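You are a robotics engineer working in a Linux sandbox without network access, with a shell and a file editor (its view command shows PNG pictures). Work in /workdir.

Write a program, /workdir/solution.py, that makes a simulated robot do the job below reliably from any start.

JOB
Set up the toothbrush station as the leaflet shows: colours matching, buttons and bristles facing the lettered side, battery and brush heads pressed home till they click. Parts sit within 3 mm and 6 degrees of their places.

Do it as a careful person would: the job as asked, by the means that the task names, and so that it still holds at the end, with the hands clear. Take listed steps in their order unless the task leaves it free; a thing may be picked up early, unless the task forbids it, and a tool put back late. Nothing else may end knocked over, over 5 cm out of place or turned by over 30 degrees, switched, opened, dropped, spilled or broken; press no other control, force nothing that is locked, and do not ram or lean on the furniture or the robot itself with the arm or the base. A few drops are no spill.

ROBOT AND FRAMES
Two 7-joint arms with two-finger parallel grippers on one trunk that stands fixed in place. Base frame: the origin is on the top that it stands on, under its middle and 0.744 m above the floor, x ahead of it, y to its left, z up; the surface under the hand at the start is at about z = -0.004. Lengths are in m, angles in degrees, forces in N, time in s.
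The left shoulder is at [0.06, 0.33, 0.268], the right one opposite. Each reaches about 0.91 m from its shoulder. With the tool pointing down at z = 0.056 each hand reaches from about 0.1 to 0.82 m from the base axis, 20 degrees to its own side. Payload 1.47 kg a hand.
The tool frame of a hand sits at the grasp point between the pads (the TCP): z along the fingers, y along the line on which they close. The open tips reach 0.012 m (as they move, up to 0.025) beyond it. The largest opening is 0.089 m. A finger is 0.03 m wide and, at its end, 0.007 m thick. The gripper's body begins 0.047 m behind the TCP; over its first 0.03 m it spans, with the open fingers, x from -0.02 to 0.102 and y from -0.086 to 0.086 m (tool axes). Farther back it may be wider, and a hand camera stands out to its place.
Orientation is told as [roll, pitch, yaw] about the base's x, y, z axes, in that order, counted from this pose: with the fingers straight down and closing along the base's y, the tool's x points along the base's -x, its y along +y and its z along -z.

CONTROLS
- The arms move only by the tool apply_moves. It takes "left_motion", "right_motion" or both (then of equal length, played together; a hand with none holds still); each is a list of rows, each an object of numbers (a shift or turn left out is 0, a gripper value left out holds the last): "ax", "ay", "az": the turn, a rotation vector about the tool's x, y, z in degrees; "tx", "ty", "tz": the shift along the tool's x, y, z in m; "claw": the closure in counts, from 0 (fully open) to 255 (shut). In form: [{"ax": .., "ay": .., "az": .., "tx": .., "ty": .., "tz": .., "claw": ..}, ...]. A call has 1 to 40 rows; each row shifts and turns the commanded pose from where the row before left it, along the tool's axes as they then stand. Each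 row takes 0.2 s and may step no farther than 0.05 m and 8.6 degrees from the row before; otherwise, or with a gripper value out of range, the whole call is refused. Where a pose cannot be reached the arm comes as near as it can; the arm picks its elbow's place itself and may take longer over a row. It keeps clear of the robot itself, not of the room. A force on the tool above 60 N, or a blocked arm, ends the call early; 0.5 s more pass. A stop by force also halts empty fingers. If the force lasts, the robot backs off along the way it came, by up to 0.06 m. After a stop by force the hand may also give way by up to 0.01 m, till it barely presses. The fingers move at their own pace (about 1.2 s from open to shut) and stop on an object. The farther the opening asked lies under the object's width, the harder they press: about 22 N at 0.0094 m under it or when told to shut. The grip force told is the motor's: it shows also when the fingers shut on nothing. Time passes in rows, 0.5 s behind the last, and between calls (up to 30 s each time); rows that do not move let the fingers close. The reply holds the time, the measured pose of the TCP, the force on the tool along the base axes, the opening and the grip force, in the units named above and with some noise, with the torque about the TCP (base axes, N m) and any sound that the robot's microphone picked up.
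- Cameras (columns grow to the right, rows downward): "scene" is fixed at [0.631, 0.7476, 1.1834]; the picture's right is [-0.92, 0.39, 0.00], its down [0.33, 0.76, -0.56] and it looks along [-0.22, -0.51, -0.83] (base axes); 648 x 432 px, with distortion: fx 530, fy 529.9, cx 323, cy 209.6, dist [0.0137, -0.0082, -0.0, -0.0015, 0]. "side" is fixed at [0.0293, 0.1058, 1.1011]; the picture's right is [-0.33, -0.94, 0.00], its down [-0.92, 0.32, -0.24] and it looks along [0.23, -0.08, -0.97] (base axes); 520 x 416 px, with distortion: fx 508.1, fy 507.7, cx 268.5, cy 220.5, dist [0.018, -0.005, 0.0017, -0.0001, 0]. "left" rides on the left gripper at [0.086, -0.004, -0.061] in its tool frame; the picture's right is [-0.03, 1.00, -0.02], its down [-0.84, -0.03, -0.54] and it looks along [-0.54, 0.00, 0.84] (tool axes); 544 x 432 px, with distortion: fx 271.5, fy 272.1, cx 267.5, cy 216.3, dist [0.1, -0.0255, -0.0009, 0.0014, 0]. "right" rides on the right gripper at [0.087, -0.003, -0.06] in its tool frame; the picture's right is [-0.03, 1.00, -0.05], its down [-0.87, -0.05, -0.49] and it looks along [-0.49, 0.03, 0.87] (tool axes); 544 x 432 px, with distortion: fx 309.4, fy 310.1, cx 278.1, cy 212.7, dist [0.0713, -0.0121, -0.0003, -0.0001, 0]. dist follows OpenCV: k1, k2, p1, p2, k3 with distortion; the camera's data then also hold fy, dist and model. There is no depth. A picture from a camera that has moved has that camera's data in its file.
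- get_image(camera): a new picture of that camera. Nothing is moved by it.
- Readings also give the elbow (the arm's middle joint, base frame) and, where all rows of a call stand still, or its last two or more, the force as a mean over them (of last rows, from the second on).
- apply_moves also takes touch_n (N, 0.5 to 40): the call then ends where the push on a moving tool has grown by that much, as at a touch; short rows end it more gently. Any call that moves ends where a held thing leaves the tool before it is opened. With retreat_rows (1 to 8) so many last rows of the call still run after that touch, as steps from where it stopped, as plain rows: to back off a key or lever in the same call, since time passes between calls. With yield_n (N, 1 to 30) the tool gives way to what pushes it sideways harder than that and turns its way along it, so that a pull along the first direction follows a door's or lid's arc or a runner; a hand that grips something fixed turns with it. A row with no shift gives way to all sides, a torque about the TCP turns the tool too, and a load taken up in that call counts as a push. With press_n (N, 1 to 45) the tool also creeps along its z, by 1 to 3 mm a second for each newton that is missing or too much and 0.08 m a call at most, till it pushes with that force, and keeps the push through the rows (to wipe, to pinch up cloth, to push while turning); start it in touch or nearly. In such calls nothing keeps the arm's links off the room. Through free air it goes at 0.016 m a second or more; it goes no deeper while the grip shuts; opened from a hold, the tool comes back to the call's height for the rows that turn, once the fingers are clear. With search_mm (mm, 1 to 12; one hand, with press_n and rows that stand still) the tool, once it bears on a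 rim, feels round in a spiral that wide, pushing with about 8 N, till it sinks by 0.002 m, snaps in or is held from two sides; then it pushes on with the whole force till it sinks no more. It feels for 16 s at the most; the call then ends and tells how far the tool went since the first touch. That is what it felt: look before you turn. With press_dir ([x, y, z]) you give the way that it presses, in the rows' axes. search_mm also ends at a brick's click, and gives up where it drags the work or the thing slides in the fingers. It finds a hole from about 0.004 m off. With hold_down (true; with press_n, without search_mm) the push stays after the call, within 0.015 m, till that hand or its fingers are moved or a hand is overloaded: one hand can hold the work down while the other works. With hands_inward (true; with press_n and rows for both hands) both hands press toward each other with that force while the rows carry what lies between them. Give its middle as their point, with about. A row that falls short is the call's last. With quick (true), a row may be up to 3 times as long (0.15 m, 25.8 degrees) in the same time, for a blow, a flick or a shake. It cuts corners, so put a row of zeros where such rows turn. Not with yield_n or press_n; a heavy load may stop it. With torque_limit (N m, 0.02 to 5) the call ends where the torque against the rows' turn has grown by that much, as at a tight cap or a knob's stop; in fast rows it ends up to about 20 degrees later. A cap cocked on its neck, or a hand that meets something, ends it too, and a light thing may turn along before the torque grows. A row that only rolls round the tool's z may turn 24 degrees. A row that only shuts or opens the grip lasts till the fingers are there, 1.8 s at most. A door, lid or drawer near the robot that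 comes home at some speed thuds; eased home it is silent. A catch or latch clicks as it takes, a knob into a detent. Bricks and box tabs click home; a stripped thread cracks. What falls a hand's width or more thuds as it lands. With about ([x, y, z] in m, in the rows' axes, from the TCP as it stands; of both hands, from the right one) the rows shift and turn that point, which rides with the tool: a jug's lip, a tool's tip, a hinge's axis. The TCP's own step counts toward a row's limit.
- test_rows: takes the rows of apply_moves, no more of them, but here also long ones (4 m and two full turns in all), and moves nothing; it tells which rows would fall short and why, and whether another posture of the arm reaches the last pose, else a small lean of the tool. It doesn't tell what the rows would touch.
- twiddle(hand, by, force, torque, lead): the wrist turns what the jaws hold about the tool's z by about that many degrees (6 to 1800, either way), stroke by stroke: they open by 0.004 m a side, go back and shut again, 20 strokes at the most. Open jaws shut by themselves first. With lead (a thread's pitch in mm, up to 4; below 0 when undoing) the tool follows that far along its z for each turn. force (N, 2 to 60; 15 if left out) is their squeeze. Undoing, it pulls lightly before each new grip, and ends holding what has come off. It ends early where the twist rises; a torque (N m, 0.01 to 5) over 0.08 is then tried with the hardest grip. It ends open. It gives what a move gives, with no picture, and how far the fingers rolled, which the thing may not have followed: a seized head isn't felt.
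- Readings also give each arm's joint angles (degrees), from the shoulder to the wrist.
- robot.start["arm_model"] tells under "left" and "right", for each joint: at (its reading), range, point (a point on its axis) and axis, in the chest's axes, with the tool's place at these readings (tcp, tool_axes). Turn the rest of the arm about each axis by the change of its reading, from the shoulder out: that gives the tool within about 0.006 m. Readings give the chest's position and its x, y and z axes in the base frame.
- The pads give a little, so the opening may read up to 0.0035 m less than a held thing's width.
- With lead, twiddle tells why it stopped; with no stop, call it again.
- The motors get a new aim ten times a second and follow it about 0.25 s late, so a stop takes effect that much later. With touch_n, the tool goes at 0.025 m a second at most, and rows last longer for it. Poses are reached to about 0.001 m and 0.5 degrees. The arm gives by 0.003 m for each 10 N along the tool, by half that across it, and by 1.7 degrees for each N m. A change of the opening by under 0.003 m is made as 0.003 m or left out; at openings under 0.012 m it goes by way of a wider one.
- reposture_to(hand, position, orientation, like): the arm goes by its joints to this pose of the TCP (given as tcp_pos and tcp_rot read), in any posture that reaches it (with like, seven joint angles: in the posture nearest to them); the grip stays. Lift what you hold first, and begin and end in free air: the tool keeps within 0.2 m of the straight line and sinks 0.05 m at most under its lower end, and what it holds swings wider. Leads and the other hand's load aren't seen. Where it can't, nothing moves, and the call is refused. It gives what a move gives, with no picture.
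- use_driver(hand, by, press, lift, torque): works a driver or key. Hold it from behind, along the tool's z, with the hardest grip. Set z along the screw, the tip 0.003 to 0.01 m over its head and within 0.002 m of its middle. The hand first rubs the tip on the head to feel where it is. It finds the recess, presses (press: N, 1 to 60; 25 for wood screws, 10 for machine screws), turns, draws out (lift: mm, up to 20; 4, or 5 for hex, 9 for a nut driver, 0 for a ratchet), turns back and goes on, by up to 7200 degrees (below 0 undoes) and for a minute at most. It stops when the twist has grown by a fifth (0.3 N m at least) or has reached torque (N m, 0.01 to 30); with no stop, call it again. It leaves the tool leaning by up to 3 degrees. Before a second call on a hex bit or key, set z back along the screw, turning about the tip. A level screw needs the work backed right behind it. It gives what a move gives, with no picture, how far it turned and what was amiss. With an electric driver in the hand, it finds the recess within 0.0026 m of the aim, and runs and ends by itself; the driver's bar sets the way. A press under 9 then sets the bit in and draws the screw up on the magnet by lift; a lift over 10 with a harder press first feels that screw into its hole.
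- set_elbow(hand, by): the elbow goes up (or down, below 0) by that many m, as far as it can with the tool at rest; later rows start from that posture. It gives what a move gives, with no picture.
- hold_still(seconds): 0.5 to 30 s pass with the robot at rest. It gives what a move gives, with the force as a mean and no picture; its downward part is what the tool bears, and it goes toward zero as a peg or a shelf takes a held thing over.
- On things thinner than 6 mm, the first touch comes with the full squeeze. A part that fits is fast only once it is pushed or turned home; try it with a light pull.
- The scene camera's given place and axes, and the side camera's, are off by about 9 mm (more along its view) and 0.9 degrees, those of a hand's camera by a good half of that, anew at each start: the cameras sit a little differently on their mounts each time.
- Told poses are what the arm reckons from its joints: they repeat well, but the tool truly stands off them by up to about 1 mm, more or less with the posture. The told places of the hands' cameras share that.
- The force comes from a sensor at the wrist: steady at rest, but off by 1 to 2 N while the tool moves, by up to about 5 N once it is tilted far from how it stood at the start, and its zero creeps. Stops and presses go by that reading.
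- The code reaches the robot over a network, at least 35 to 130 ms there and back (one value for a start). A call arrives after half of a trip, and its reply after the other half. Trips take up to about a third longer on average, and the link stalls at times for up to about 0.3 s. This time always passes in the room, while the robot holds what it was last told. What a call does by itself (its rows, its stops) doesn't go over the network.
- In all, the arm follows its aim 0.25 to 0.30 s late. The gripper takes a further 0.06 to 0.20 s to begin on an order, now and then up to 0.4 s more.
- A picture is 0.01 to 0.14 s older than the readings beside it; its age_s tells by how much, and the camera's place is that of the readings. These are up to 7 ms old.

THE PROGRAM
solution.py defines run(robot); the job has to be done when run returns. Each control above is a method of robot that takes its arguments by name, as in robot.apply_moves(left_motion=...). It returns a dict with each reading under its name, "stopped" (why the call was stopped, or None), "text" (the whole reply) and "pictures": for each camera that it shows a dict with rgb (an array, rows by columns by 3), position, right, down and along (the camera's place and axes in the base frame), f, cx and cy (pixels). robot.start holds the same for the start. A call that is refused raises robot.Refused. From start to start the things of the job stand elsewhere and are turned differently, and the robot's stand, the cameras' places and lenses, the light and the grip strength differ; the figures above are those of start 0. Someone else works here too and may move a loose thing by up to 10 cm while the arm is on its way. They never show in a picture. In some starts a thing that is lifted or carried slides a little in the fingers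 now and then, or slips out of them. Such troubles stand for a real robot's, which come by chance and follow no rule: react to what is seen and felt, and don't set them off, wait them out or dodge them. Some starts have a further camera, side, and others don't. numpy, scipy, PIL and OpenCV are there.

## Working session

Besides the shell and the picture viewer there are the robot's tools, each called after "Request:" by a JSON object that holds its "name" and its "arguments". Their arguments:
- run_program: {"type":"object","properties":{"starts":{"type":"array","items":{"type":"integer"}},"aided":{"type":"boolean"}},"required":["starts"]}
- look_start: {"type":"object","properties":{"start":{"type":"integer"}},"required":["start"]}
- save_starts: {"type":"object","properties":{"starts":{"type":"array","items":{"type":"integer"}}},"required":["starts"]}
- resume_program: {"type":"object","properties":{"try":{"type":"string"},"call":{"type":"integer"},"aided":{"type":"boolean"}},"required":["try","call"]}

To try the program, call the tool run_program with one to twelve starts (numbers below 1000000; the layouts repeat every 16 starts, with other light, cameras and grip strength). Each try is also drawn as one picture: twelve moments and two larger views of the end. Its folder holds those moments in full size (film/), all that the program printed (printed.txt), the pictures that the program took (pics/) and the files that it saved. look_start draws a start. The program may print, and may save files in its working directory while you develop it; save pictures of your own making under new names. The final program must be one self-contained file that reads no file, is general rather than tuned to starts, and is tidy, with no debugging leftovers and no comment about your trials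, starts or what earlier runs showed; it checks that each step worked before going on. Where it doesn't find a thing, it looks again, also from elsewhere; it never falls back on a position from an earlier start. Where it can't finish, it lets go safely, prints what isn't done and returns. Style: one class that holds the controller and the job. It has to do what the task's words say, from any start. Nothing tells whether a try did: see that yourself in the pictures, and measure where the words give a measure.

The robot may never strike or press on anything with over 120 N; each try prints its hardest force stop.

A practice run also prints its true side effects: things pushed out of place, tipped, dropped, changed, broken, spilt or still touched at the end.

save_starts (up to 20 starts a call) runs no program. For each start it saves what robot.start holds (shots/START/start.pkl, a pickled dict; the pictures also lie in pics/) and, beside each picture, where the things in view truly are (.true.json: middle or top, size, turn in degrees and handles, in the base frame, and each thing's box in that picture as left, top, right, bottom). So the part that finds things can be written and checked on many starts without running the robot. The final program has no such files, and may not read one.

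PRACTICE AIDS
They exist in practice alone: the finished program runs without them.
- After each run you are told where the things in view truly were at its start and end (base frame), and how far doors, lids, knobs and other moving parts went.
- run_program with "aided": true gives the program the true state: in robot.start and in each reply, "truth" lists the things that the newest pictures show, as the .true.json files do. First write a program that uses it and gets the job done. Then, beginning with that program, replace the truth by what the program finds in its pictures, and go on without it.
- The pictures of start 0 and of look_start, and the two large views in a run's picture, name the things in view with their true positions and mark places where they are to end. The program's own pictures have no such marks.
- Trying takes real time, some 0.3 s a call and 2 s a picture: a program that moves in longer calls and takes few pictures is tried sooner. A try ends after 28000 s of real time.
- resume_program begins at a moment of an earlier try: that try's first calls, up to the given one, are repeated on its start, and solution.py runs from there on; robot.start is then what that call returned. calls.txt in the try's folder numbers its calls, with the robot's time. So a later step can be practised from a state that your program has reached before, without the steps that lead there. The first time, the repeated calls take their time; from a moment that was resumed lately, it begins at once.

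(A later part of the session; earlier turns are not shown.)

```bash
cd /workdir && cat src/a_geometry.py src/b_models.py
```

```text
"""Sets up the toothbrush station in the leaflet's order.

Everything is located by fitting the outlines of simple solids to the pictures of the hand
cameras, whose mounts are first calibrated on the station base. Poses are 4 x 4 matrices in the
robot's base frame, in metres. A thing's own frame has its origin in the middle of its foot,
z up and its front (lettering, button, bristles) toward -y.
"""
import itertools
import re
from types import SimpleNamespace as Record

import cv2
import numpy as np
from scipy import ndimage
from scipy.spatial import cKDTree
from scipy.spatial.transform import Rotation

MM = 0.001
UP = np.array([0.0, 0.0, 1.0])
SIDES = {"left": 1, "right": -1}
UNSEEN = "unseen"  # the colour of a solid that hides others but whose own outline is not used


# ---------------------------------------------------------------- poses

def shift(x=0.0, y=0.0, z=0.0):
    pose = np.eye(4)
    pose[:3, 3] = x, y, z
    return pose


def turn(axis, degrees):
    i, j = {"x": (1, 2), "y": (2, 0), "z": (0, 1)}[axis]
    cos, sin = np.cos(np.radians(degrees)), np.sin(np.radians(degrees))
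    pose = np.eye(4)
    pose[i, i], pose[i, j], pose[j, i], pose[j, j] = cos, -sin, sin, cos
    return pose


def twist(step):
    """The pose made of a shift step[:3] and a rotation vector step[3:6]."""
    pose = shift(*step[:3])
    pose[:3, :3] = Rotation.from_rotvec(step[3:6]).as_matrix()
    return pose


def untwist(pose):
    return np.r_[pose[:3, 3], Rotation.from_matrix(pose[:3, :3]).as_rotvec()]


def inverse(pose):
    return np.linalg.inv(pose)


def apply(pose, points):
    return np.asarray(points) @ pose[:3, :3].T + pose[:3, 3]


def placed(pose, position):
    pose = pose.copy()
    pose[:3, 3] = position
    return pose


def raised(pose, height):
    return shift(z=height) @ pose


def apart(first, second):
    """The distance and the angle (degrees) between two poses."""
    step = untwist(inverse(first) @ second)
    return np.linalg.norm(step[:3]), np.degrees(np.linalg.norm(step[3:]))


def stepped(poses, length, angle):
    """The poses after the first, with more put in between so that no step is too long."""
    result = []
    for first, second in zip(poses, poses[1:]):
        count = int(max(np.divide(apart(first, second), (length, angle)))) + 1
        step = untwist(inverse(first) @ second) / count
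        result += [first @ twist(step * (i + 1)) for i in range(count)]
    return result


def wrap(degrees):
    return (degrees + 180.0) % 360.0 - 180.0


def heading(vector):
    return np.degrees(np.arctan2(vector[1], vector[0]))


def lean(pose):
    return np.degrees(np.arccos(np.clip(pose[2, 2], -1, 1)))


def tipping(vector):
    """The shortest turn that makes a vector point up."""
    return twist(np.r_[0, 0, 0, unit(np.cross(vector, UP)) * np.arccos(np.clip(vector[2], -1, 1))])


def squared(pose):
    """A pose's rotation, with its steepest axis made plumb."""
    axis = np.abs(pose[2, :3]).argmax()
    return tipping(pose[:3, axis] * np.sign(pose[2, axis])) @ placed(pose, (0, 0, 0))


def unit(vectors):
    return vectors / np.maximum(np.linalg.norm(vectors, axis=-1, keepdims=True), 1e-12)


def altered(record, **changes):
    return Record(**{**vars(record), **changes})


def tool_pose(position, yaw, pitch=0.0):
    """Fingers down, the camera looking toward yaw; a positive pitch raises the camera."""
    return shift(*position) @ turn("z", yaw) @ turn("y", pitch + 180)


# ---------------------------------------------------------------- solids (given in mm)

def lathe(colour, profile, at=(0, 0), bore=0.0):
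    """A turned solid; the profile lists (height, radius) from the bottom up."""
    z, r = np.array(profile, float).T * MM
    return Record(form="lathe", colour=colour, at=np.array([*at, 0]) * MM, z=z, r=r, bore=bore * MM)


def block(colour, x, y, z, rounding=0.0):
    """A box over the ranges x, y and z, with rounded edges."""
    low, high = np.sort(np.array([x, y, z], float), axis=1).T * MM
    return Record(form="block", colour=colour, at=(low + high) / 2, half=(high - low) / 2,
                  rounding=rounding * MM)


def panel(colour, radius, half_angle, z):
    """A patch on the front of a cylinder, left out of the cylinder's colour."""
    return Record(form="panel", colour=colour, at=np.zeros(3), r=radius * MM,
                  angle=np.radians(half_angle), z=np.array(z) * MM)


def pocket(at, half_x, half_y, wall, z):
    """Four walls round a rectangular opening."""
    x, y = at
    long = (x - half_x - wall, x + half_x + wall)
    short = (y - half_y, y + half_y)
    return ([block("grey", long, (y + s * half_y, y + s * (half_y + wall)), z) for s in (-1, 1)]
            + [block("grey", (x + s * half_x, x + s * (half_x + wall)), short, z) for s in (-1, 1)])


def distance(solid, points):
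    """How far points lie outside a solid (below zero inside)."""
    p = points - solid.at
    if solid.form == "block":
        q = np.abs(p) - solid.half + solid.rounding
        x, y, z = q[..., 0], q[..., 1], q[..., 2]
        outside = np.sqrt(np.maximum(x, 0) ** 2 + np.maximum(y, 0) ** 2 + np.maximum(z, 0) ** 2)
        return outside + np.minimum(np.maximum(np.maximum(x, y), z), 0) - solid.rounding
    if solid.form == "panel":
        return np.ones(p.shape[:-1])
    rho, z = np.hypot(p[..., 0], p[..., 1]), p[..., 2]
    radial = rho - np.interp(z, solid.z, solid.r)
    if solid.bore:
        radial = np.maximum(radial, solid.bore - rho)
    return np.maximum(radial, np.maximum(solid.z[0] - z, z - solid.z[-1]))


def fractions(length, spacing):
    count = max(1, int(round(length / spacing)))
    return (np.arange(count) + 0.5) / count


def around(angles, radius, z):
    angles, radius, z = np.broadcast_arrays(angles, radius, z)
    return np.stack([radius * np.cos(angles), radius * np.sin(angles), z], -1)


def grazing(solid, points, first, second, eye):
    """The points of an edge between two faces where only one shows, and the outward normals.

    Of a grey wall only the upright faces stand out from the deck.
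    """
    a = np.sum(first * (eye - points), -1, keepdims=True)
    b = np.sum(second * (eye - points), -1, keepdims=True)
    shows = [(facing > 0) * (np.abs(other[..., 2:]) if solid.colour == "grey" else 1)
             for facing, other in ((a, second), (b, first))]
    keep = (shows[0] != shows[1])[:, 0]
    return points[keep], unit((shows[0] - shows[1]) * (a * second - b * first))[keep]


def lathe_contours(solid, eye, spacing):
    corners = np.array([(solid.bore, solid.z[0]), *zip(solid.r, solid.z), (solid.bore, solid.z[-1])])
    sides = np.roll(corners, -1, 0) - corners
    normals = unit(np.stack([sides[:, 1], -sides[:, 0]], 1))
    reach, bearing = np.hypot(eye[0], eye[1]), np.arctan2(eye[1], eye[0])
    for i, (r, z) in enumerate(corners):
        if r == 0:
            continue
        angles = 2 * np.pi * fractions(2 * np.pi * r, spacing)
        yield grazing(solid, around(angles, r, z), around(angles, *normals[i - 1]),
                      around(angles, *normals[i]), eye)
        out, up = normals[i]
        level = out * r - up * (eye[2] - z)
        if abs(level) < abs(out) * reach:
            along = corners[i] + np.outer(fractions(np.hypot(*sides[i]), spacing), sides[i])
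            for sign in (-1, 1):
                angles = np.full(len(along), bearing + sign * np.arccos(level / (out * reach)))
                yield around(angles, *along.T), around(angles, out, up)


def block_contours(solid, eye, spacing):
    half, axes = solid.half - solid.rounding, np.eye(3)
    for k, a, b in itertools.product(range(3), (-1, 1), (-1, 1)):
        first, second = a * axes[k - 1], b * axes[k - 2]
        along = np.outer(2 * fractions(2 * half[k], spacing) - 1, axes[k])
        edge = (along + first + second) * half
        points, normals = grazing(solid, edge, first, second, eye)
        yield points + solid.rounding * normals, normals
        if solid.colour == "dark" and min(unit(eye - edge[0]) @ np.c_[first, second]) > 0.25:
            normals = np.tile(unit(np.cross(axes[k], eye - edge[0])), (len(edge), 1))
            yield edge + solid.rounding * unit(first + second), normals


def panel_contours(solid, eye, spacing):
    height = solid.z[1] - solid.z[0]
    z = solid.z[0] + height * fractions(height, spacing)
    for sign in (-1, 1):
        angles = np.full(len(z), sign * solid.angle - np.pi / 2)
        points = around(angles, solid.r, z)
        seen = np.sum(around(angles, 1, 0) * unit((eye - points) * [1, 1, 0]), 1) > 0.4
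        yield points[seen], sign * unit(np.cross(eye - points, UP))[seen]
    angles = solid.angle * (2 * fractions(2 * solid.angle * solid.r, spacing) - 1) - np.pi / 2
    for sign, z in zip((-1, 1), solid.z):
        points = around(angles, solid.r, z)
        seen = np.sum(around(angles, 1, 0) * unit(eye - points), 1) > 0.3
        normals = sign * unit(np.cross(around(angles + np.pi / 2, 1, 0), eye - points))
        yield points[seen], normals[seen]


CONTOURS = {"lathe": lathe_contours, "block": block_contours, "panel": panel_contours}


def outline(solids, eye, spacing):
    """Points, outward normals and colours of the borders that show from the eye."""
    pieces = [(p + s.at, n, np.full(len(p), i)) for i, s in enumerate(solids)
              if s.colour != UNSEEN and not hasattr(s, "backdrop")
              for p, n in CONTOURS[s.form](s, eye - s.at, spacing)]
    points, normals, owners = (np.concatenate(column) for column in zip(*pieces))
    colours = np.array([s.colour for s in solids])[owners]
    merges = np.array([s.form != "panel" and s.colour != "grey" for s in solids])[owners]
    steps = np.r_[0.5, 1.5:15:1.5, 15:48:3] * MM
    start = (points + 0.7 * MM * normals)[:, None]
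    ray = unit(eye - points)[:, None] * steps[:, None]
    keep = np.ones(len(points), bool)
    for index, solid in enumerate(solids):
        near = keep & (distance(solid, points) < steps[-1]) & ((owners != index) | (solid.form == "lathe"))
        keep[near] = distance(solid, start[near] + ray[near]).min(1, initial=1) > 0
        alike = near & keep & (colours == solid.colour) & merges
        keep[alike] = distance(solid, start[alike] - ray[alike]).min(1, initial=1) > 0
    return points[keep], normals[keep], colours[keep]


def skin(solids, spacing):
    """Points spread over the faces of solids."""
    clouds = []
    for solid in solids:
        if solid.form == "block":
            axes = [np.linspace(-1, 1, int(2 * h / spacing) + 2) for h in solid.half]
            grid = np.stack(np.meshgrid(*axes), -1).reshape(-1, 3)
            clouds.append(solid.at + solid.half * grid[np.abs(grid).max(1) == 1])
        elif solid.form == "lathe":
            heights = np.linspace(solid.z[0], solid.z[-1], int(np.ptp(solid.z) / spacing) + 2)
            rings = [(np.interp(z, solid.z, solid.r), z) for z in heights]
            rings += [(r, solid.z[-1]) for r in np.arange(solid.bore, solid.r[-1], spacing)]
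            for r, z in rings:
                angles = 2 * np.pi * fractions(2 * np.pi * r + 4 * spacing, spacing)
                clouds.append(solid.at + around(angles, r, z))
    return np.concatenate(clouds)


# ---------------------------------------------------------------- the kit (nominal size, mm)

# Hue, its tolerance and the usual saturation of the kit's colours.
HUES = {"pink": (338, 14, 0.4), "blue": (216, 15, 0.45), "green": (122, 24, 0.45),
        "teal": (177, 15, 0.45), "yellow": (46, 11, 0.7), "orange": (29, 9, 0.6)}
# Mixtures of red, green and blue in which small marks stand out from what is round them.
TINTS = {"stripe": (-0.07, 0.05, 0.02), "lamps": (-0.09, 0.18, -0.09), "print": (0.05, 0, 0)}
SOCKETS = {"blue": (-110, -25), "pink": (-50, -25), "green": (10, -25)}
DECK = 22
SHOULDER, NECK = 134, 143  # heights on a handle at which its collar and its head sit
BASE = [block("light", (-149.6, 149.6), (-69.8, 69.8), (0, DECK), 7),
        *(lathe(colour, [(DECK, 18.3), (45, 18.3)], at, 14.3) for colour, at in SOCKETS.items()),
        *pocket((-80, 44), 35.9, 11.7, 3.2, (DECK, 34.2)), *pocket((45, 44), 20.7, 8.8, 3.2, (DECK, 34.2)),
        lathe("grey", [(DECK, 15.3), (33, 15.3)], (115, 42), 12.1),
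        lathe("grey", [(DECK, 28), (29.2, 28)], (90, -22), 24)]
DECK_TOP = block(UNSEEN, (-143, 143), (-63, 63), (DECK, DECK))
ALL_ROUND = tuple(range(0, 360, 15))
SQUARE = (0, 90, 180, 270)
OPPOSITE = (0, 180)
# How a part may be tipped when it rests: on its foot, its back or a side.
RESTS = [np.eye(4), turn("x", -90), turn("x", -90) @ turn("z", 90)]
LEDGES = (DECK, 34, 45)  # heights on the station on which a fallen part may come to rest


def part(name, solids, beacons, seat, entry, holds, **traits):
    """Describes a part.

    beacons: colours by which it is spotted, with their y and z. seat: its place on its carrier.
    entry: how far it goes in, and how near to the end it has passed all rims.
    holds: heights for the fingertips, the best first. spins: the sides from which it can be taken.
    twins: the turns that leave it the same. mark: a colour, points and their normal, which tell
    its front or top. lifts: heights of what it may stand on. least: what a sighting must score.
    variants: changes of its pose that leave its outline much alike. length: that of its body.
    """
    points = skin(solids, 4 * MM)
    usual = dict(carrier="base", spins=ALL_ROUND, twins=ALL_ROUND, mark=None, clicks=False, rests=RESTS[:2],
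                 lifts=(0,), least=0.72, variants=(), length=points[:, 2].max(),
                 girth=np.ptp(points[:, :2], axis=0).mean())
    return Record(name=name, solids=solids, skin=points, seat=np.array(seat) * MM,
                  beacons=[(colour, np.array([0, y, z]) * MM) for colour, y, z in beacons],
                  entry=entry[0] * MM, inside=entry[1] * MM, holds=np.array(holds) * MM,
                  pose=None, done=False, clicked=False, cramped=False, fell=False, shifts=0, merit=0.0, missed=[],
                  **{**usual, **traits})


def patch(x, y, z):
    return skin([block(UNSEEN, x, y, z)], 1.5 * MM)


def make_parts():
    """The parts in the leaflet's order."""
    parts = [
        part("battery", [block("dark", (-34.7, 34.7), (-10.7, 10.7), (0, 34), 1.6)], [("black", 0, 17)],
             (-80, 44, DECK), (12, 11), [20, 24], spins=SQUARE, twins=OPPOSITE, clicks=True, least=0.88,
             rests=RESTS[:3], variants=[shift(x=x * MM) for x in (-16, -8, 8, 16)],
             mark=("lamps", patch((-16, 16), (-3, 3), (34, 34)), (0, 0, 1))),
        part("timer", [lathe("orange", [(0, 11.3), (7.9, 11.3)]),
                       lathe(UNSEEN, [(7.9, 10), (70.7, 10)]),
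                       lathe("orange", [(70.7, 11.3), (78.4, 11.3)])], [("orange", 0, 76)],
             (115, 42, DECK), (11, 6), [56], mark=("orange", patch((0, 0), (0, 0), (15, 19)), (0, -1, 0))),
        part("floss", [block("teal", (-19.3, 19.3), (-7.6, 7.6), (0, 45.4), 3.3)], [("teal", 0, 28)],
             (45, 44, DECK), (12, 6.5), [23, 28], spins=SQUARE, twins=OPPOSITE, rests=RESTS[:3],
             variants=[shift(-0.0227, 0, 0.0227) @ turn("y", 90)],
             mark=("print", patch((-12, 12), (-8, -8), (27, 30)), (0, -1, 0))),
        part("cup", [lathe("any", [(0, 23), (74.3, 28)])], [("yellow", 0, 50)],
             (90, -22, DECK), (7, 4), [54], rests=RESTS[:2] + [turn("x", 180)], least=0.85)]
    for colour, at in SOCKETS.items():
        solids = [lathe(colour, [(0, 13.3), (105, 13.25), (118, 12.6), (128, 11.2), (SHOULDER, 9.5)]),
                  panel(colour, 13.6, 42.3, (24, 112)),
                  lathe("any", [(SHOULDER, 5.3), (NECK, 5.3)]),
                  lathe("any", [(NECK, 2.3), (161, 2.3), (162.4, 1.2)])]
        parts.append(part(f"{colour} handle", solids, [(colour, 0, 120)], (*at, DECK), (23, 12), [96, 102],
                          twins=(0,), length=SHOULDER * MM))
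    for colour in SOCKETS:
        parts.append(part(f"{colour} collar", [lathe(colour, [(0, 9.3), (7.8, 9.3)], bore=6.1)],
                          [(colour, 0, 5)], (0, 0, SHOULDER), (28, 5), [2], carrier=f"{colour} handle"))
    for colour in SOCKETS:
        solids = [lathe("any", [(0, 6.8), (20, 6.8), (38, 4.4), (58, 3.4)]),
                  block("any", (-5.4, 5.4), (-2.5, 2.5), (58, 81), 1.5),
                  block("any", (-4.3, 4.3), (-10.5, -2.5), (60, 78), 1),
                  block("stripe", (-1.2, 1.2), (-10.8, -10.4), (60, 78))]
        parts.append(part(f"{colour} handle's head", solids, [("bristles", -7, 76), ("white", 0, 40)],
                          (0, 0, NECK), (19, 15.5), [57, 71], carrier=f"{colour} handle", spins=OPPOSITE,
                          twins=(0,), clicks=True, least=0.85, rests=RESTS[::2], lifts=(10, 0),
                          variants=[turn("z", roll) for roll in (-90, -30, 30, 90, 150, 180, 210)]))
    return parts


PARKED_ARM = [(170, 50), (230, 95), (620, 95)]
TRUNK = [lathe(UNSEEN, [(0, 50), (48, 50), (52, 36), (100, 36), (104, 22), (800, 22)], (-4, 0)),
         block(UNSEEN, (-110, 68), (-28, 28), (78, 102)),
         *(lathe(UNSEEN, [(0, 64), (12, 64), (22, 74), (320, 74)], (60, 330 * side)) for side in (-1, 1))]


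def levelled(thing):
    """A thing's rotation, made to stand plumb or to lie level."""
    if thing.spins == SQUARE or abs(thing.pose[2, 2]) > 0.7:
        return squared(thing.pose)
    return tipping(unit(UP - thing.pose[2, 2] * thing.pose[:3, 2])) @ placed(thing.pose, (0, 0, 0))


def resting(thing, rotation, scale, spot):
    """The pose of a thing that is turned so and rests with its middle over a spot."""
    points = apply(rotation, thing.skin * scale)
    middle = (points.min(0) + points.max(0)) / 2
    return shift(*spot) @ shift(-middle[0], -middle[1], -points[:, 2].min()) @ rotation
```

```bash
cd /workdir && cat src/c_vision.py src/d_search.py
```

```text
# ---------------------------------------------------------------- pictures

def camera_pose(picture):
    pose = shift(*picture["position"])
    axes = np.array([picture["right"], picture["down"], picture["along"]], float).T
    pose[:3, :3] = Rotation.from_matrix(axes).as_matrix()
    return pose


def make_view(picture, hand):
    """A picture freed of lens distortion and colour cast, with its camera."""
    rgb = np.asarray(picture["rgb"], np.float32)
    lens = np.array([[picture["f"], 0, picture["cx"]],
                     [0, picture.get("fy", picture["f"]), picture["cy"]], [0, 0, 1]], float)
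    maps = cv2.initUndistortRectifyMap(lens, np.array(picture.get("dist", np.zeros(5)), float),
                                       None, lens, rgb.shape[1::-1], cv2.CV_32FC1)
    image = cv2.GaussianBlur(cv2.remap(rgb, *maps, cv2.INTER_CUBIC), (0, 0), 0.6).clip(0, 255)
    frame = cv2.remap(np.ones(rgb.shape[:2], np.uint8), *maps, cv2.INTER_NEAREST)
    frame = cv2.erode(frame, np.ones((7, 7), np.uint8), borderValue=0)
    pixels = cv2.blur(rgb, (5, 5))[::5, ::5].reshape(-1, 3) + 1
    greys = pixels[(pixels.min(1) > 0.6 * pixels.max(1)) & (pixels.max(1) > 40)]
    if len(greys) > 100:
        image /= np.median(greys / greys.mean(1, keepdims=True), axis=0)
    told = camera_pose(picture)
    return Record(hand=hand, image=image, lens=lens, told=told, pose=told, frame=frame,
                  clear=frame, maps={})


def project(view, points):
    """Pixels and depths of points of the base frame."""
    q = (points - view.pose[:3, 3]) @ view.pose[:3, :3] @ view.lens.T
    return q[..., :2] / np.maximum(q[..., 2:], 1e-3), q[..., 2]


def sample(image, pixels):
    pixels = np.atleast_3d(pixels.T).T.astype(np.float32)
    return cv2.remap(image, pixels[..., 0], pixels[..., 1], cv2.INTER_LINEAR)


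def blank(view, mask, points, margin):
    """Clears in a mask what the hull of some points covers."""
    pixels, depths = project(view, points)
    pixels = pixels[depths > 0.01]
    if len(pixels) > 2:
        hull = cv2.convexHull(np.round(pixels).astype(np.int32))
        cv2.fillConvexPoly(mask, hull, 0)
        cv2.polylines(mask, [hull], True, 0, 2 * margin + 1)


def ramp(values, low, high):
    return np.clip((values - low) / (high - low), 0, 1)


def colour_map(view, colour):
    """How much each pixel is of a colour; for "light" and "dark" only differences count."""
    if colour not in view.maps:
        view.maps[colour] = colour_amounts(view, colour).astype(np.float32)
    return view.maps[colour]


def colour_amounts(view, colour):
    if colour in TINTS:
        tint = view.image @ np.float32(TINTS[colour])
        return ramp(tint - cv2.GaussianBlur(tint, (0, 0), 6).clip(0), 0.25, 1)
    hue, saturation, value = cv2.split(cv2.cvtColor(view.image, cv2.COLOR_RGB2HSV))
    saturation *= value / (value + 8)
    if colour in HUES:
        middle, width, vivid = HUES[colour]
        return ramp(np.abs(wrap(hue - middle)), width + 8, width) * ramp(saturation, vivid / 2, vivid)
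    if colour == "white":
        return ramp(saturation, 0.34, 0.2)
    if colour == "black":
        darker = cv2.morphologyEx(colour_map(view, "dark"), cv2.MORPH_TOPHAT, np.ones((75, 75)))
        return (ramp(darker, 0.3, 1.3) * colour_map(view, "white") + colour_map(view, "dim")) / 2
    if colour == "pale":
        lighter = cv2.morphologyEx(colour_map(view, "light"), cv2.MORPH_TOPHAT, np.ones((31, 31)))
        return ramp(lighter, 0.7, 4) * colour_map(view, "white")
    if colour == "bristles":
        beside = cv2.dilate(colour_map(view, "pale"), np.ones((11, 11)))
        return colour_map(view, "stripe") * (0.3 + 0.7 * beside) * ramp(np.abs(hue - 160), 70, 45)
    if colour in ("table", "dim"):
        return plain_grey(view)[colour == "dim"]
    if colour == "light":
        return 4 * np.log(view.image[..., 1:].mean(2) + 10)
    return -4 * np.log(value + 10)


def plain_grey(view):
    """The table, which is large, smooth and colourless, and the other greys that are no lighter."""
    shade = cv2.GaussianBlur(colour_map(view, "dark"), (0, 0), 0.9)
    edges = cv2.morphologyEx(shade, cv2.MORPH_GRADIENT, np.ones((3, 3)))
    grey = (colour_map(view, "white") > 0.5) & (view.clear > 0)
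    smooth = ndimage.binary_erosion(grey & (edges < max(0.25, 3 * np.median(edges))), iterations=2)
    labels, _ = ndimage.label(smooth)
    sizes = np.bincount(labels.ravel(), smooth.ravel())
    shades = np.bincount(labels.ravel(), (shade * smooth).ravel()) / np.maximum(sizes, 1)
    usual = shades[sizes.argmax()]
    table = ((sizes > 0.04 * smooth.size) & (shades > usual - 1.2))[labels]
    table = ndimage.binary_dilation(table, iterations=4)
    return table, ndimage.binary_opening(grey & ~table & (shade > usual - 0.3), iterations=3)


# ---------------------------------------------------------------- fitting outlines

def border_profiles(view, solids, pose, scale, reach):
    """Looks for colour borders across a thing's expected outline, up to reach (m) to each side."""
    eye = apply(inverse(pose), view.pose[:3, 3]) / scale
    pixel = np.linalg.norm(eye) / view.lens[0, 0]
    points, normals, colours = outline(solids, eye, max(1.2 * MM, 2.5 * pixel))
    points, normals = apply(pose, points * scale), normals @ pose[:3, :3].T
    pixels, depths = project(view, points)
    seen = (depths > 0.02) & (sample(view.clear, pixels)[0] > 0) if len(points) else depths > 0
    if seen.sum() < 6:
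        return None
    share = seen.mean()
    points, normals, colours, pixels, depths = (
        a[seen] for a in (points, normals, colours, pixels, depths))
    across = normals @ view.pose[:3, :2]
    gain = view.lens[0, 0] / depths / np.linalg.norm(across, axis=1)
    half = int(np.clip(2 * reach * np.median(gain), 6, 60)) + 4
    lines = pixels[:, None] + unit(across)[:, None] * (np.arange(-half, half + 1) / 2)[:, None]
    rgb = sample(view.image, lines)
    step = np.linalg.norm(rgb[:, :-6] - rgb[:, 6:], axis=2)
    contrast = step / (0.3 * (rgb[:, 3:-3].mean(2) + 10))
    for colour in set(colours) - {"any"}:
        amount = sample(colour_map(view, colour), lines[colours == colour])
        fall = 1.3 * (amount[:, :-6] - amount[:, 6:])
        contrast[colours == colour] = np.abs(fall) if colour == "dark" else fall
    contrast = (contrast.clip(0, 1) * sample(view.clear, lines)[:, 3:-3])[:, 1:-1]
    slope = np.linalg.norm(rgb[:, 4:-2] - rgb[:, 2:-4], axis=2) + 1e-6
    before, here, after = slope[:, :-2], slope[:, 1:-1], slope[:, 2:]
    peak = (here >= before) & (here > after)
    strength = peak * contrast * (here / ndimage.maximum_filter1d(here, 7, axis=1)) ** 2
    fine = peak * (before - after) / np.minimum(before - 2 * here + after, -1e-6) / 2
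    offsets = (np.arange(4 - half, half - 3) + fine) / 2
    return Record(view=view, points=points, pull=normals * gain[:, None], contrast=contrast,
                  strength=strength, offsets=offsets, share=share)


def motion_rows(profile, pivot):
    """How each outline point moves across its border (pixels) with a shift and a turn."""
    return np.hstack([profile.pull, np.cross(profile.points - pivot, profile.pull)])


def nearest_borders(profile, expected, window):
    weights = profile.strength * np.exp(-0.5 * ((profile.offsets - expected[:, None]) / window) ** 2)
    best = np.arange(len(weights)), weights.argmax(1)
    return profile.offsets[best], weights[best]


def best_guess(profiles, rows, spread):
    """The best of many trial steps, judged by the contrast along the outline."""
    random = np.random.default_rng(0)
    best = np.zeros(len(spread))
    for width in (1.0, 0.3):
        trials = best + width * spread * random.normal(size=(400, len(spread)))
        trials[0] = best
        score = 0.0
        for profile, row in zip(profiles, rows):
            table = np.pad(profile.contrast, ((0, 0), (1, 1)))
            index = np.rint(2 * row @ trials.T).astype(int) + table.shape[1] // 2
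            score = score + np.take_along_axis(table, index.clip(0, table.shape[1] - 1), 1).sum(0)
        doubt = np.sum((trials / np.maximum(spread, 1e-9)) ** 2, 1)
        best = trials[np.argmax(score * (1 - 0.004 * doubt))]
    return best


def settle(profiles, rows, spread, step, drift, windows):
    """Least squares onto the nearest borders; drift is how far the fit has left its prior."""
    stiffness = 3.0 / np.maximum(spread, 1e-9) ** 2
    matrix = np.vstack(rows)
    for window in windows:
        found = [nearest_borders(p, row @ step, window) for p, row in zip(profiles, rows)]
        offsets, weights = (np.concatenate(column) for column in zip(*found))
        weighted = matrix.T * weights / window ** 2
        step = np.linalg.solve(weighted @ matrix + np.diag(stiffness),
                               weighted @ offsets - stiffness * drift)
    return step


def fit_pose(views, solids, pose, scale, spread, pivot=(0, 0, 0), rounds=3):
    """Fits a thing's pose to views. Spread is the doubt along and about the base axes, in mm and
    degrees. The result's quality is the part of the outline that lies on a border."""
    spread = np.r_[np.array(spread[:3]) * MM, np.radians(spread[3:])]
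    drift = np.zeros(6)
    for index in range(rounds):
        reach = 2.5 * (spread[:3].max() + 0.02 * spread[3:].max()) if index == 0 else 2 * MM
        profiles = [p for p in (border_profiles(v, solids, pose, scale, reach) for v in views) if p]
        if not profiles:
            return Record(pose=pose, quality=0.0, share=0.0)
        centre = apply(pose, pivot)
        rows = [motion_rows(p, centre) for p in profiles]
        step = best_guess(profiles, rows, spread) if index == 0 else np.zeros(6)
        step = settle(profiles, rows, spread, step, drift, (2.0, 1.4, 1.0, 0.8, 0.8))
        drift += step
        pose = shift(*centre) @ twist(step) @ shift(*-centre) @ pose
    weights = np.concatenate([nearest_borders(p, r @ step, 1.0)[1] for p, r in zip(profiles, rows)])
    return Record(pose=pose, quality=weights.mean(), share=sum(p.share for p in profiles))


def best_fit(fits):
    return max(fits, key=lambda fit: fit.quality)


def calibrate(views, pose, scale, corrections, reaches):
    """Fits the station base's pose and size together with the errors of both camera mounts."""
    mount = [5 * MM, 5 * MM, 12 * MM] + [np.radians(0.6)] * 3
    spread = np.array([0.01, 0.01, 0.01, 0, 0, 0.05, 0.04] + mount + mount)
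    drift = np.zeros(len(spread))
    corrections = dict(corrections)
    for reach in reaches:
        windows = np.maximum(reach * np.array([0.55, 0.45, 0.35, 0.27]), 1.5)
        for view in views:
            view.pose = view.told @ corrections[view.hand]
        profiles = [p for p in (border_profiles(v, BASE, pose, scale, reach * MM) for v in views) if p]
        rows = []
        for profile in profiles:
            camera = profile.view.pose
            own = -motion_rows(profile, camera[:3, 3]) @ np.kron(np.eye(2), camera[:3, :3])
            growth = np.sum(profile.pull * (profile.points - pose[:3, 3]), 1, keepdims=True)
            rows.append(np.hstack([motion_rows(profile, pose[:3, 3]), growth]
                                  + [own * (profile.view.hand == hand) for hand in SIDES]))
        step = settle(profiles, rows, spread, np.zeros(len(spread)), drift, windows)
        drift += step
        pose = placed(twist(step) @ pose, pose[:3, 3] + step[:3])
        scale *= 1 + step[6]
        for hand, own in zip(SIDES, (step[7:13], step[13:])):
            corrections[hand] = corrections[hand] @ twist(own)
    weights = np.concatenate([nearest_borders(p, r @ step, 1.5)[1] for p, r in zip(profiles, rows)])
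    return Record(pose=pose, scale=scale, corrections=corrections, quality=weights.mean())


# ---------------------------------------------------------------- finding things

DOUBT = 0.3  # a sighting is sure when it scores so much more than it must
CELL = 0.0025
CORNER = np.array([0.0, -0.7])
GROUND = CORNER + CELL * np.stack(np.meshgrid(np.arange(340), np.arange(560)), -1)


def sweep(views, colour, z):
    """A colour's amount in each view over the ground grid on the level z, and where it is seen."""
    grid = np.array([[CELL, 0, CORNER[0]], [0, CELL, CORNER[1]], [0, 0, z], [0, 0, 1]])
    size, flags = GROUND.shape[1::-1], cv2.INTER_LINEAR | cv2.WARP_INVERSE_MAP
    for view in views:
        warp = view.lens @ inverse(view.pose)[:3] @ grid
        ahead = GROUND @ view.pose[:2, 2] + (z * UP - view.pose[:3, 3]) @ view.pose[:3, 2] > 0.03
        seen = (cv2.warpPerspective(view.clear, warp, size, flags=flags) * ahead).astype(np.float32)
        yield cv2.warpPerspective(colour_map(view, colour), warp, size, flags=flags) * seen, seen


def footprint(points, margin):
    """The cells of the ground grid that lie within a margin of points."""
    cells = np.rint((points[:, :2] - CORNER) / CELL).astype(int)
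    cells = cells[((cells >= 0) & (cells < GROUND.shape[1::-1])).all(1)]
    mask = np.zeros(GROUND.shape[:2], bool)
    mask[cells[:, 1], cells[:, 0]] = True
    return gaps(mask) <= margin


def gaps(mask):
    """For each cell of the ground grid, the distance to the nearest cell of a mask."""
    return cv2.distanceTransform((~mask).astype(np.uint8), cv2.DIST_L2, 5) * CELL


def peaks(votes, least, region, count):
    """The cells in a region where votes over the ground grid are highest."""
    cells = np.argwhere((votes == ndimage.maximum_filter(votes, 9)) & (votes > least) & region)
    return sorted(map(tuple, cells), key=lambda cell: -votes[cell])[:count]


def spots(views, colour, size, region, z, count):
    """The places where the views agree best on a blob of this colour and size, with their votes."""
    total, weight = 0.0, 0.7
    for amount, seen in sweep(views, colour, z):
        inner, outer = (cv2.blur(amount, (width, width)) / (cv2.blur(seen, (width, width)) + 1e-3)
                        for width in (int(0.8 * size / CELL) | 1, int(3 * size / CELL) | 1))
        total, weight = total + np.sqrt(np.clip(inner - outer, 0, 1)) * seen, weight + seen
    votes = cv2.GaussianBlur(total / weight, (0, 0), 0.2 * size / CELL)
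    return [(GROUND[cell], votes[cell]) for cell in peaks(votes, 0.12, region, count)]


def line_mean(cells, yaw, near, far):
    """The mean of a grid's cells along a line, from near to far on both sides of each cell."""
    half = int(far / CELL) + 1
    kernel = np.zeros((2 * half + 1, 2 * half + 1), np.float32)
    line = around(np.radians([[yaw], [yaw + 180]]), np.linspace(near, far, 60), 0)
    np.add.at(kernel, tuple(np.rint(half + line / CELL).astype(int).T[1::-1]), 1)
    return cv2.filter2D(np.float32(cells), -1, kernel / kernel.sum())


def streaks(views, length, region, z):
    """The places, votes and headings of the best slim white streaks of this length."""
    shown = [(np.where(seen > 0.99, light, np.nan), white)
             for (light, seen), (white, _) in zip(sweep(views, "light", z), sweep(views, "white", z))]
    votes = []
    for yaw in range(0, 180, 10):
        across, ridges = around(np.radians(yaw + 90), 0.008 / CELL, 0)[:2], []
        for light, white in shown:
            beside = (cv2.warpAffine(light, np.c_[np.eye(2), side * across], light.shape[::-1]) for side in (-1, 1))
            ridges.append(white * np.clip((light - np.maximum(*beside)) / 0.7, -0.3, 1))
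        total, weight = np.nansum(ridges, 0), np.isfinite(ridges).sum(0)
        along, beyond = (line_mean(total, yaw, *span) / (line_mean(weight, yaw, *span) + 0.7)
                         for span in length * np.array([(0, 0.48), (0.55, 0.7)]))
        votes.append(along - beyond.clip(0))
    yaws, votes = 10 * np.argmax(votes, 0), np.max(votes, 0)
    return [(GROUND[cell], min(votes[cell], 0.6), yaws[cell]) for cell in peaks(votes, 0.2, region, 4)]


def in_sight(view, points):
    pixels, depths = project(view, points)
    return (depths > 0.02) & (sample(view.clear, pixels)[0] > 0)


def best_views(views, points, count):
    """The nearest views that show a fair part of some points."""
    showing = [view for view in views if in_sight(view, points).mean() > 0.3]
    return sorted(showing, key=lambda view: np.linalg.norm(view.pose[:3, 3] - points.mean(0)))[:count]


def mark_evidence(views, thing, pose, scale):
    """Above zero where a thing's mark shows at this pose, below zero where it is missed."""
    if thing.mark is None:
        return 0.0
    colour, points, normal = thing.mark
    total = 0.0
    for view, spin in itertools.product(views, {0, 180} & set(thing.twins)):
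        face = pose @ turn("z", spin)
        places = apply(face, points * scale)
        facing = unit(view.pose[:3, 3] - places[0]) @ face[:3, :3] @ normal
        if facing > 0.2 and in_sight(view, places).all():
            amounts = sample(colour_map(view, colour), project(view, places)[0])
            total += facing * (np.percentile(amounts, 92 if colour in TINTS else 40) - 0.25)
    return total / max(len(views), 1)


def faced(views, thing, pose, scale):
    """A pose that is rolled so that the thing's panel, if it has one, lies where its colour is missing."""
    for solid in (solid for solid in thing.solids if solid.form == "panel"):
        angles, votes = np.radians(np.arange(-90, 270, 2)), 0.0
        rings = apply(pose, around(angles, solid.r - MM, solid.z[1] + MM * np.c_[[-20, -7, 6]]) * scale)
        for view in views:
            facing = np.cos(angles - np.radians(heading(apply(inverse(pose), view.pose[:3, 3]))))
            low, high, above = sample(colour_map(view, solid.colour), project(view, rings)[0])
            votes += ramp(facing, 0.2, 0.7) * in_sight(view, rings).all(0) * (above - 2 * np.maximum(low, high))
        scores = (ndimage.uniform_filter1d(votes, int(np.degrees(solid.angle)) | 1, mode="wrap")
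                  + 0.1 * ndimage.gaussian_filter1d(votes, 25, mode="wrap"))
        pose = pose @ turn("z", 2 * scores.argmax())
    return pose


def right_way_up(views, thing, fit, scale):
    """Of a fit and its upside-down twin, the one that the outline and the thing's mark speak for."""
    if lean(fit.pose) < 45 and not (thing.mark and thing.mark[2][2]):
        return fit
    twin = fit.pose @ shift(z=thing.length * scale) @ turn("y", 180)
    twin = fit_pose(views, thing.solids, faced(views, thing, twin, scale), scale, (1.5, 1.5, 0, 0, 0, 1))
    return max(fit, twin, key=lambda fit: fit.quality + 4 * mark_evidence(views, thing, fit.pose, scale))


def guesses(views, thing, scale, region, rest):
    """For each place where a thing may rest: a point of it there, its vote and rough poses."""
    lying = lean(rest) > 45
    colour, point = thing.beacons[-1 if lying else 0]
    beacon = apply(rest, point * scale)
    rest = shift(*-beacon[:2]) @ rest
    if colour == "white":
        for spot, vote, yaw in streaks(views, thing.length * scale, region, beacon[2]):
            yield point * scale, vote, [shift(*spot) @ turn("z", yaw + end) @ rest @ shift(z=along)
                                        for end in (-90, 90) for along in (-0.008, 0, 0.008)]
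        return
    yaws = range(0, 360, 30)
    if abs(rest[2, 2]) > 0.5:
        yaws = yaws[:1] if thing.spins == ALL_ROUND else yaws[:12 // len(thing.twins)]
    size = 7 * MM if colour == "bristles" else thing.girth * scale
    for spot, vote in spots(views, colour, size, region, beacon[2], 4 if colour in HUES else 8):
        yield point * scale, vote, [shift(*spot) @ turn("z", yaw) @ rest for yaw in yaws]


def sightings(views, thing, scale, region, rest, uneven):
    """Fits of a thing within a region; it rests like at this pose, but is turned any way.

    Where the thing or the ground is uneven, it may lie aslant.
    """
    variants = [np.eye(4), *(thing.variants if lean(rest) > 45 or thing.spins == SQUARE else ())]
    for pivot, vote, poses in guesses(views, thing, scale, region, rest):
        slack, turning = 2 + 100 * thing.girth * scale, len(poses) > 1 or len(thing.twins) == 1
        spread = np.array([slack, slack, 0, 0, 0, 12 * turning])
        near = best_views(views, apply(poses[0], thing.skin[::7] * scale if uneven else [pivot]), 5)
        best = best_fit(fit_pose(near[:3], thing.solids, pose, scale, spread, pivot, rounds=1) for pose in poses)
        start = faced(near, thing, best.pose, scale)
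        fit = best_fit(fit_pose(near, thing.solids, start @ variant, scale, spread / 2, pivot)
                       for variant in (variants if best.quality > 0.25 else variants[:1]))
        if uneven and fit.quality > 0.25:
            aslant = best_fit(fit_pose(near, thing.solids, start, scale, (2, 2, 4, 7, 7, 3), pivot)
                              for start in (fit.pose, raised(fit.pose, 0.006)))
            fit = aslant if aslant.quality > fit.quality + 0.12 else fit
        yield altered(right_way_up(near, thing, fit, scale), vote=vote)


def find_base(views, level):
    """A rough pose of the station base, from its row of coloured sockets."""
    best, least = None, 0.03
    for (first, _), (middle, _), (last, _) in itertools.product(
            *(spots(views, colour, 0.04, True, level + 0.035, 8) for colour in SOCKETS)):
        error = (np.linalg.norm(middle - (first + last) / 2)
                 + abs(np.linalg.norm(last - first) - 0.115))
        if error < least:
            least = error
            best = (shift(*(first + middle + last) / 3, level) @ turn("z", heading(last - first))
                    @ shift(*-np.array(SOCKETS["pink"]) * MM))
    return best


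def clutter(views, level, known):
    """Heights that are enough for all else on the table, outside the known cells.

    What is narrow is taken to be flat, what is bulky to be tall, and paper to lean back.
    """
    table, dim, white = (amount / (seen + 0.3) for amount, seen in (
        np.sum(list(sweep(views, colour, level)), axis=0) for colour in ("table", "dim", "white")))
    labels, _ = ndimage.label((table + 0.45 * dim > 0.22) | known)
    covered = labels != np.bincount(labels[labels > 0]).argmax()
    covered &= ~known
    bulky = covered & (gaps(gaps(~covered) > 0.04) < 0.058)
    paper = cv2.blur(white * bulky, (15, 15)) > 0.6 * cv2.blur(bulky * 1.0, (15, 15))
    tall = np.where(paper, np.minimum(0.03 + 2.5 * gaps(~bulky), 0.29), 0.29)
    return np.where(bulky, tall, 0.012 * covered)
```

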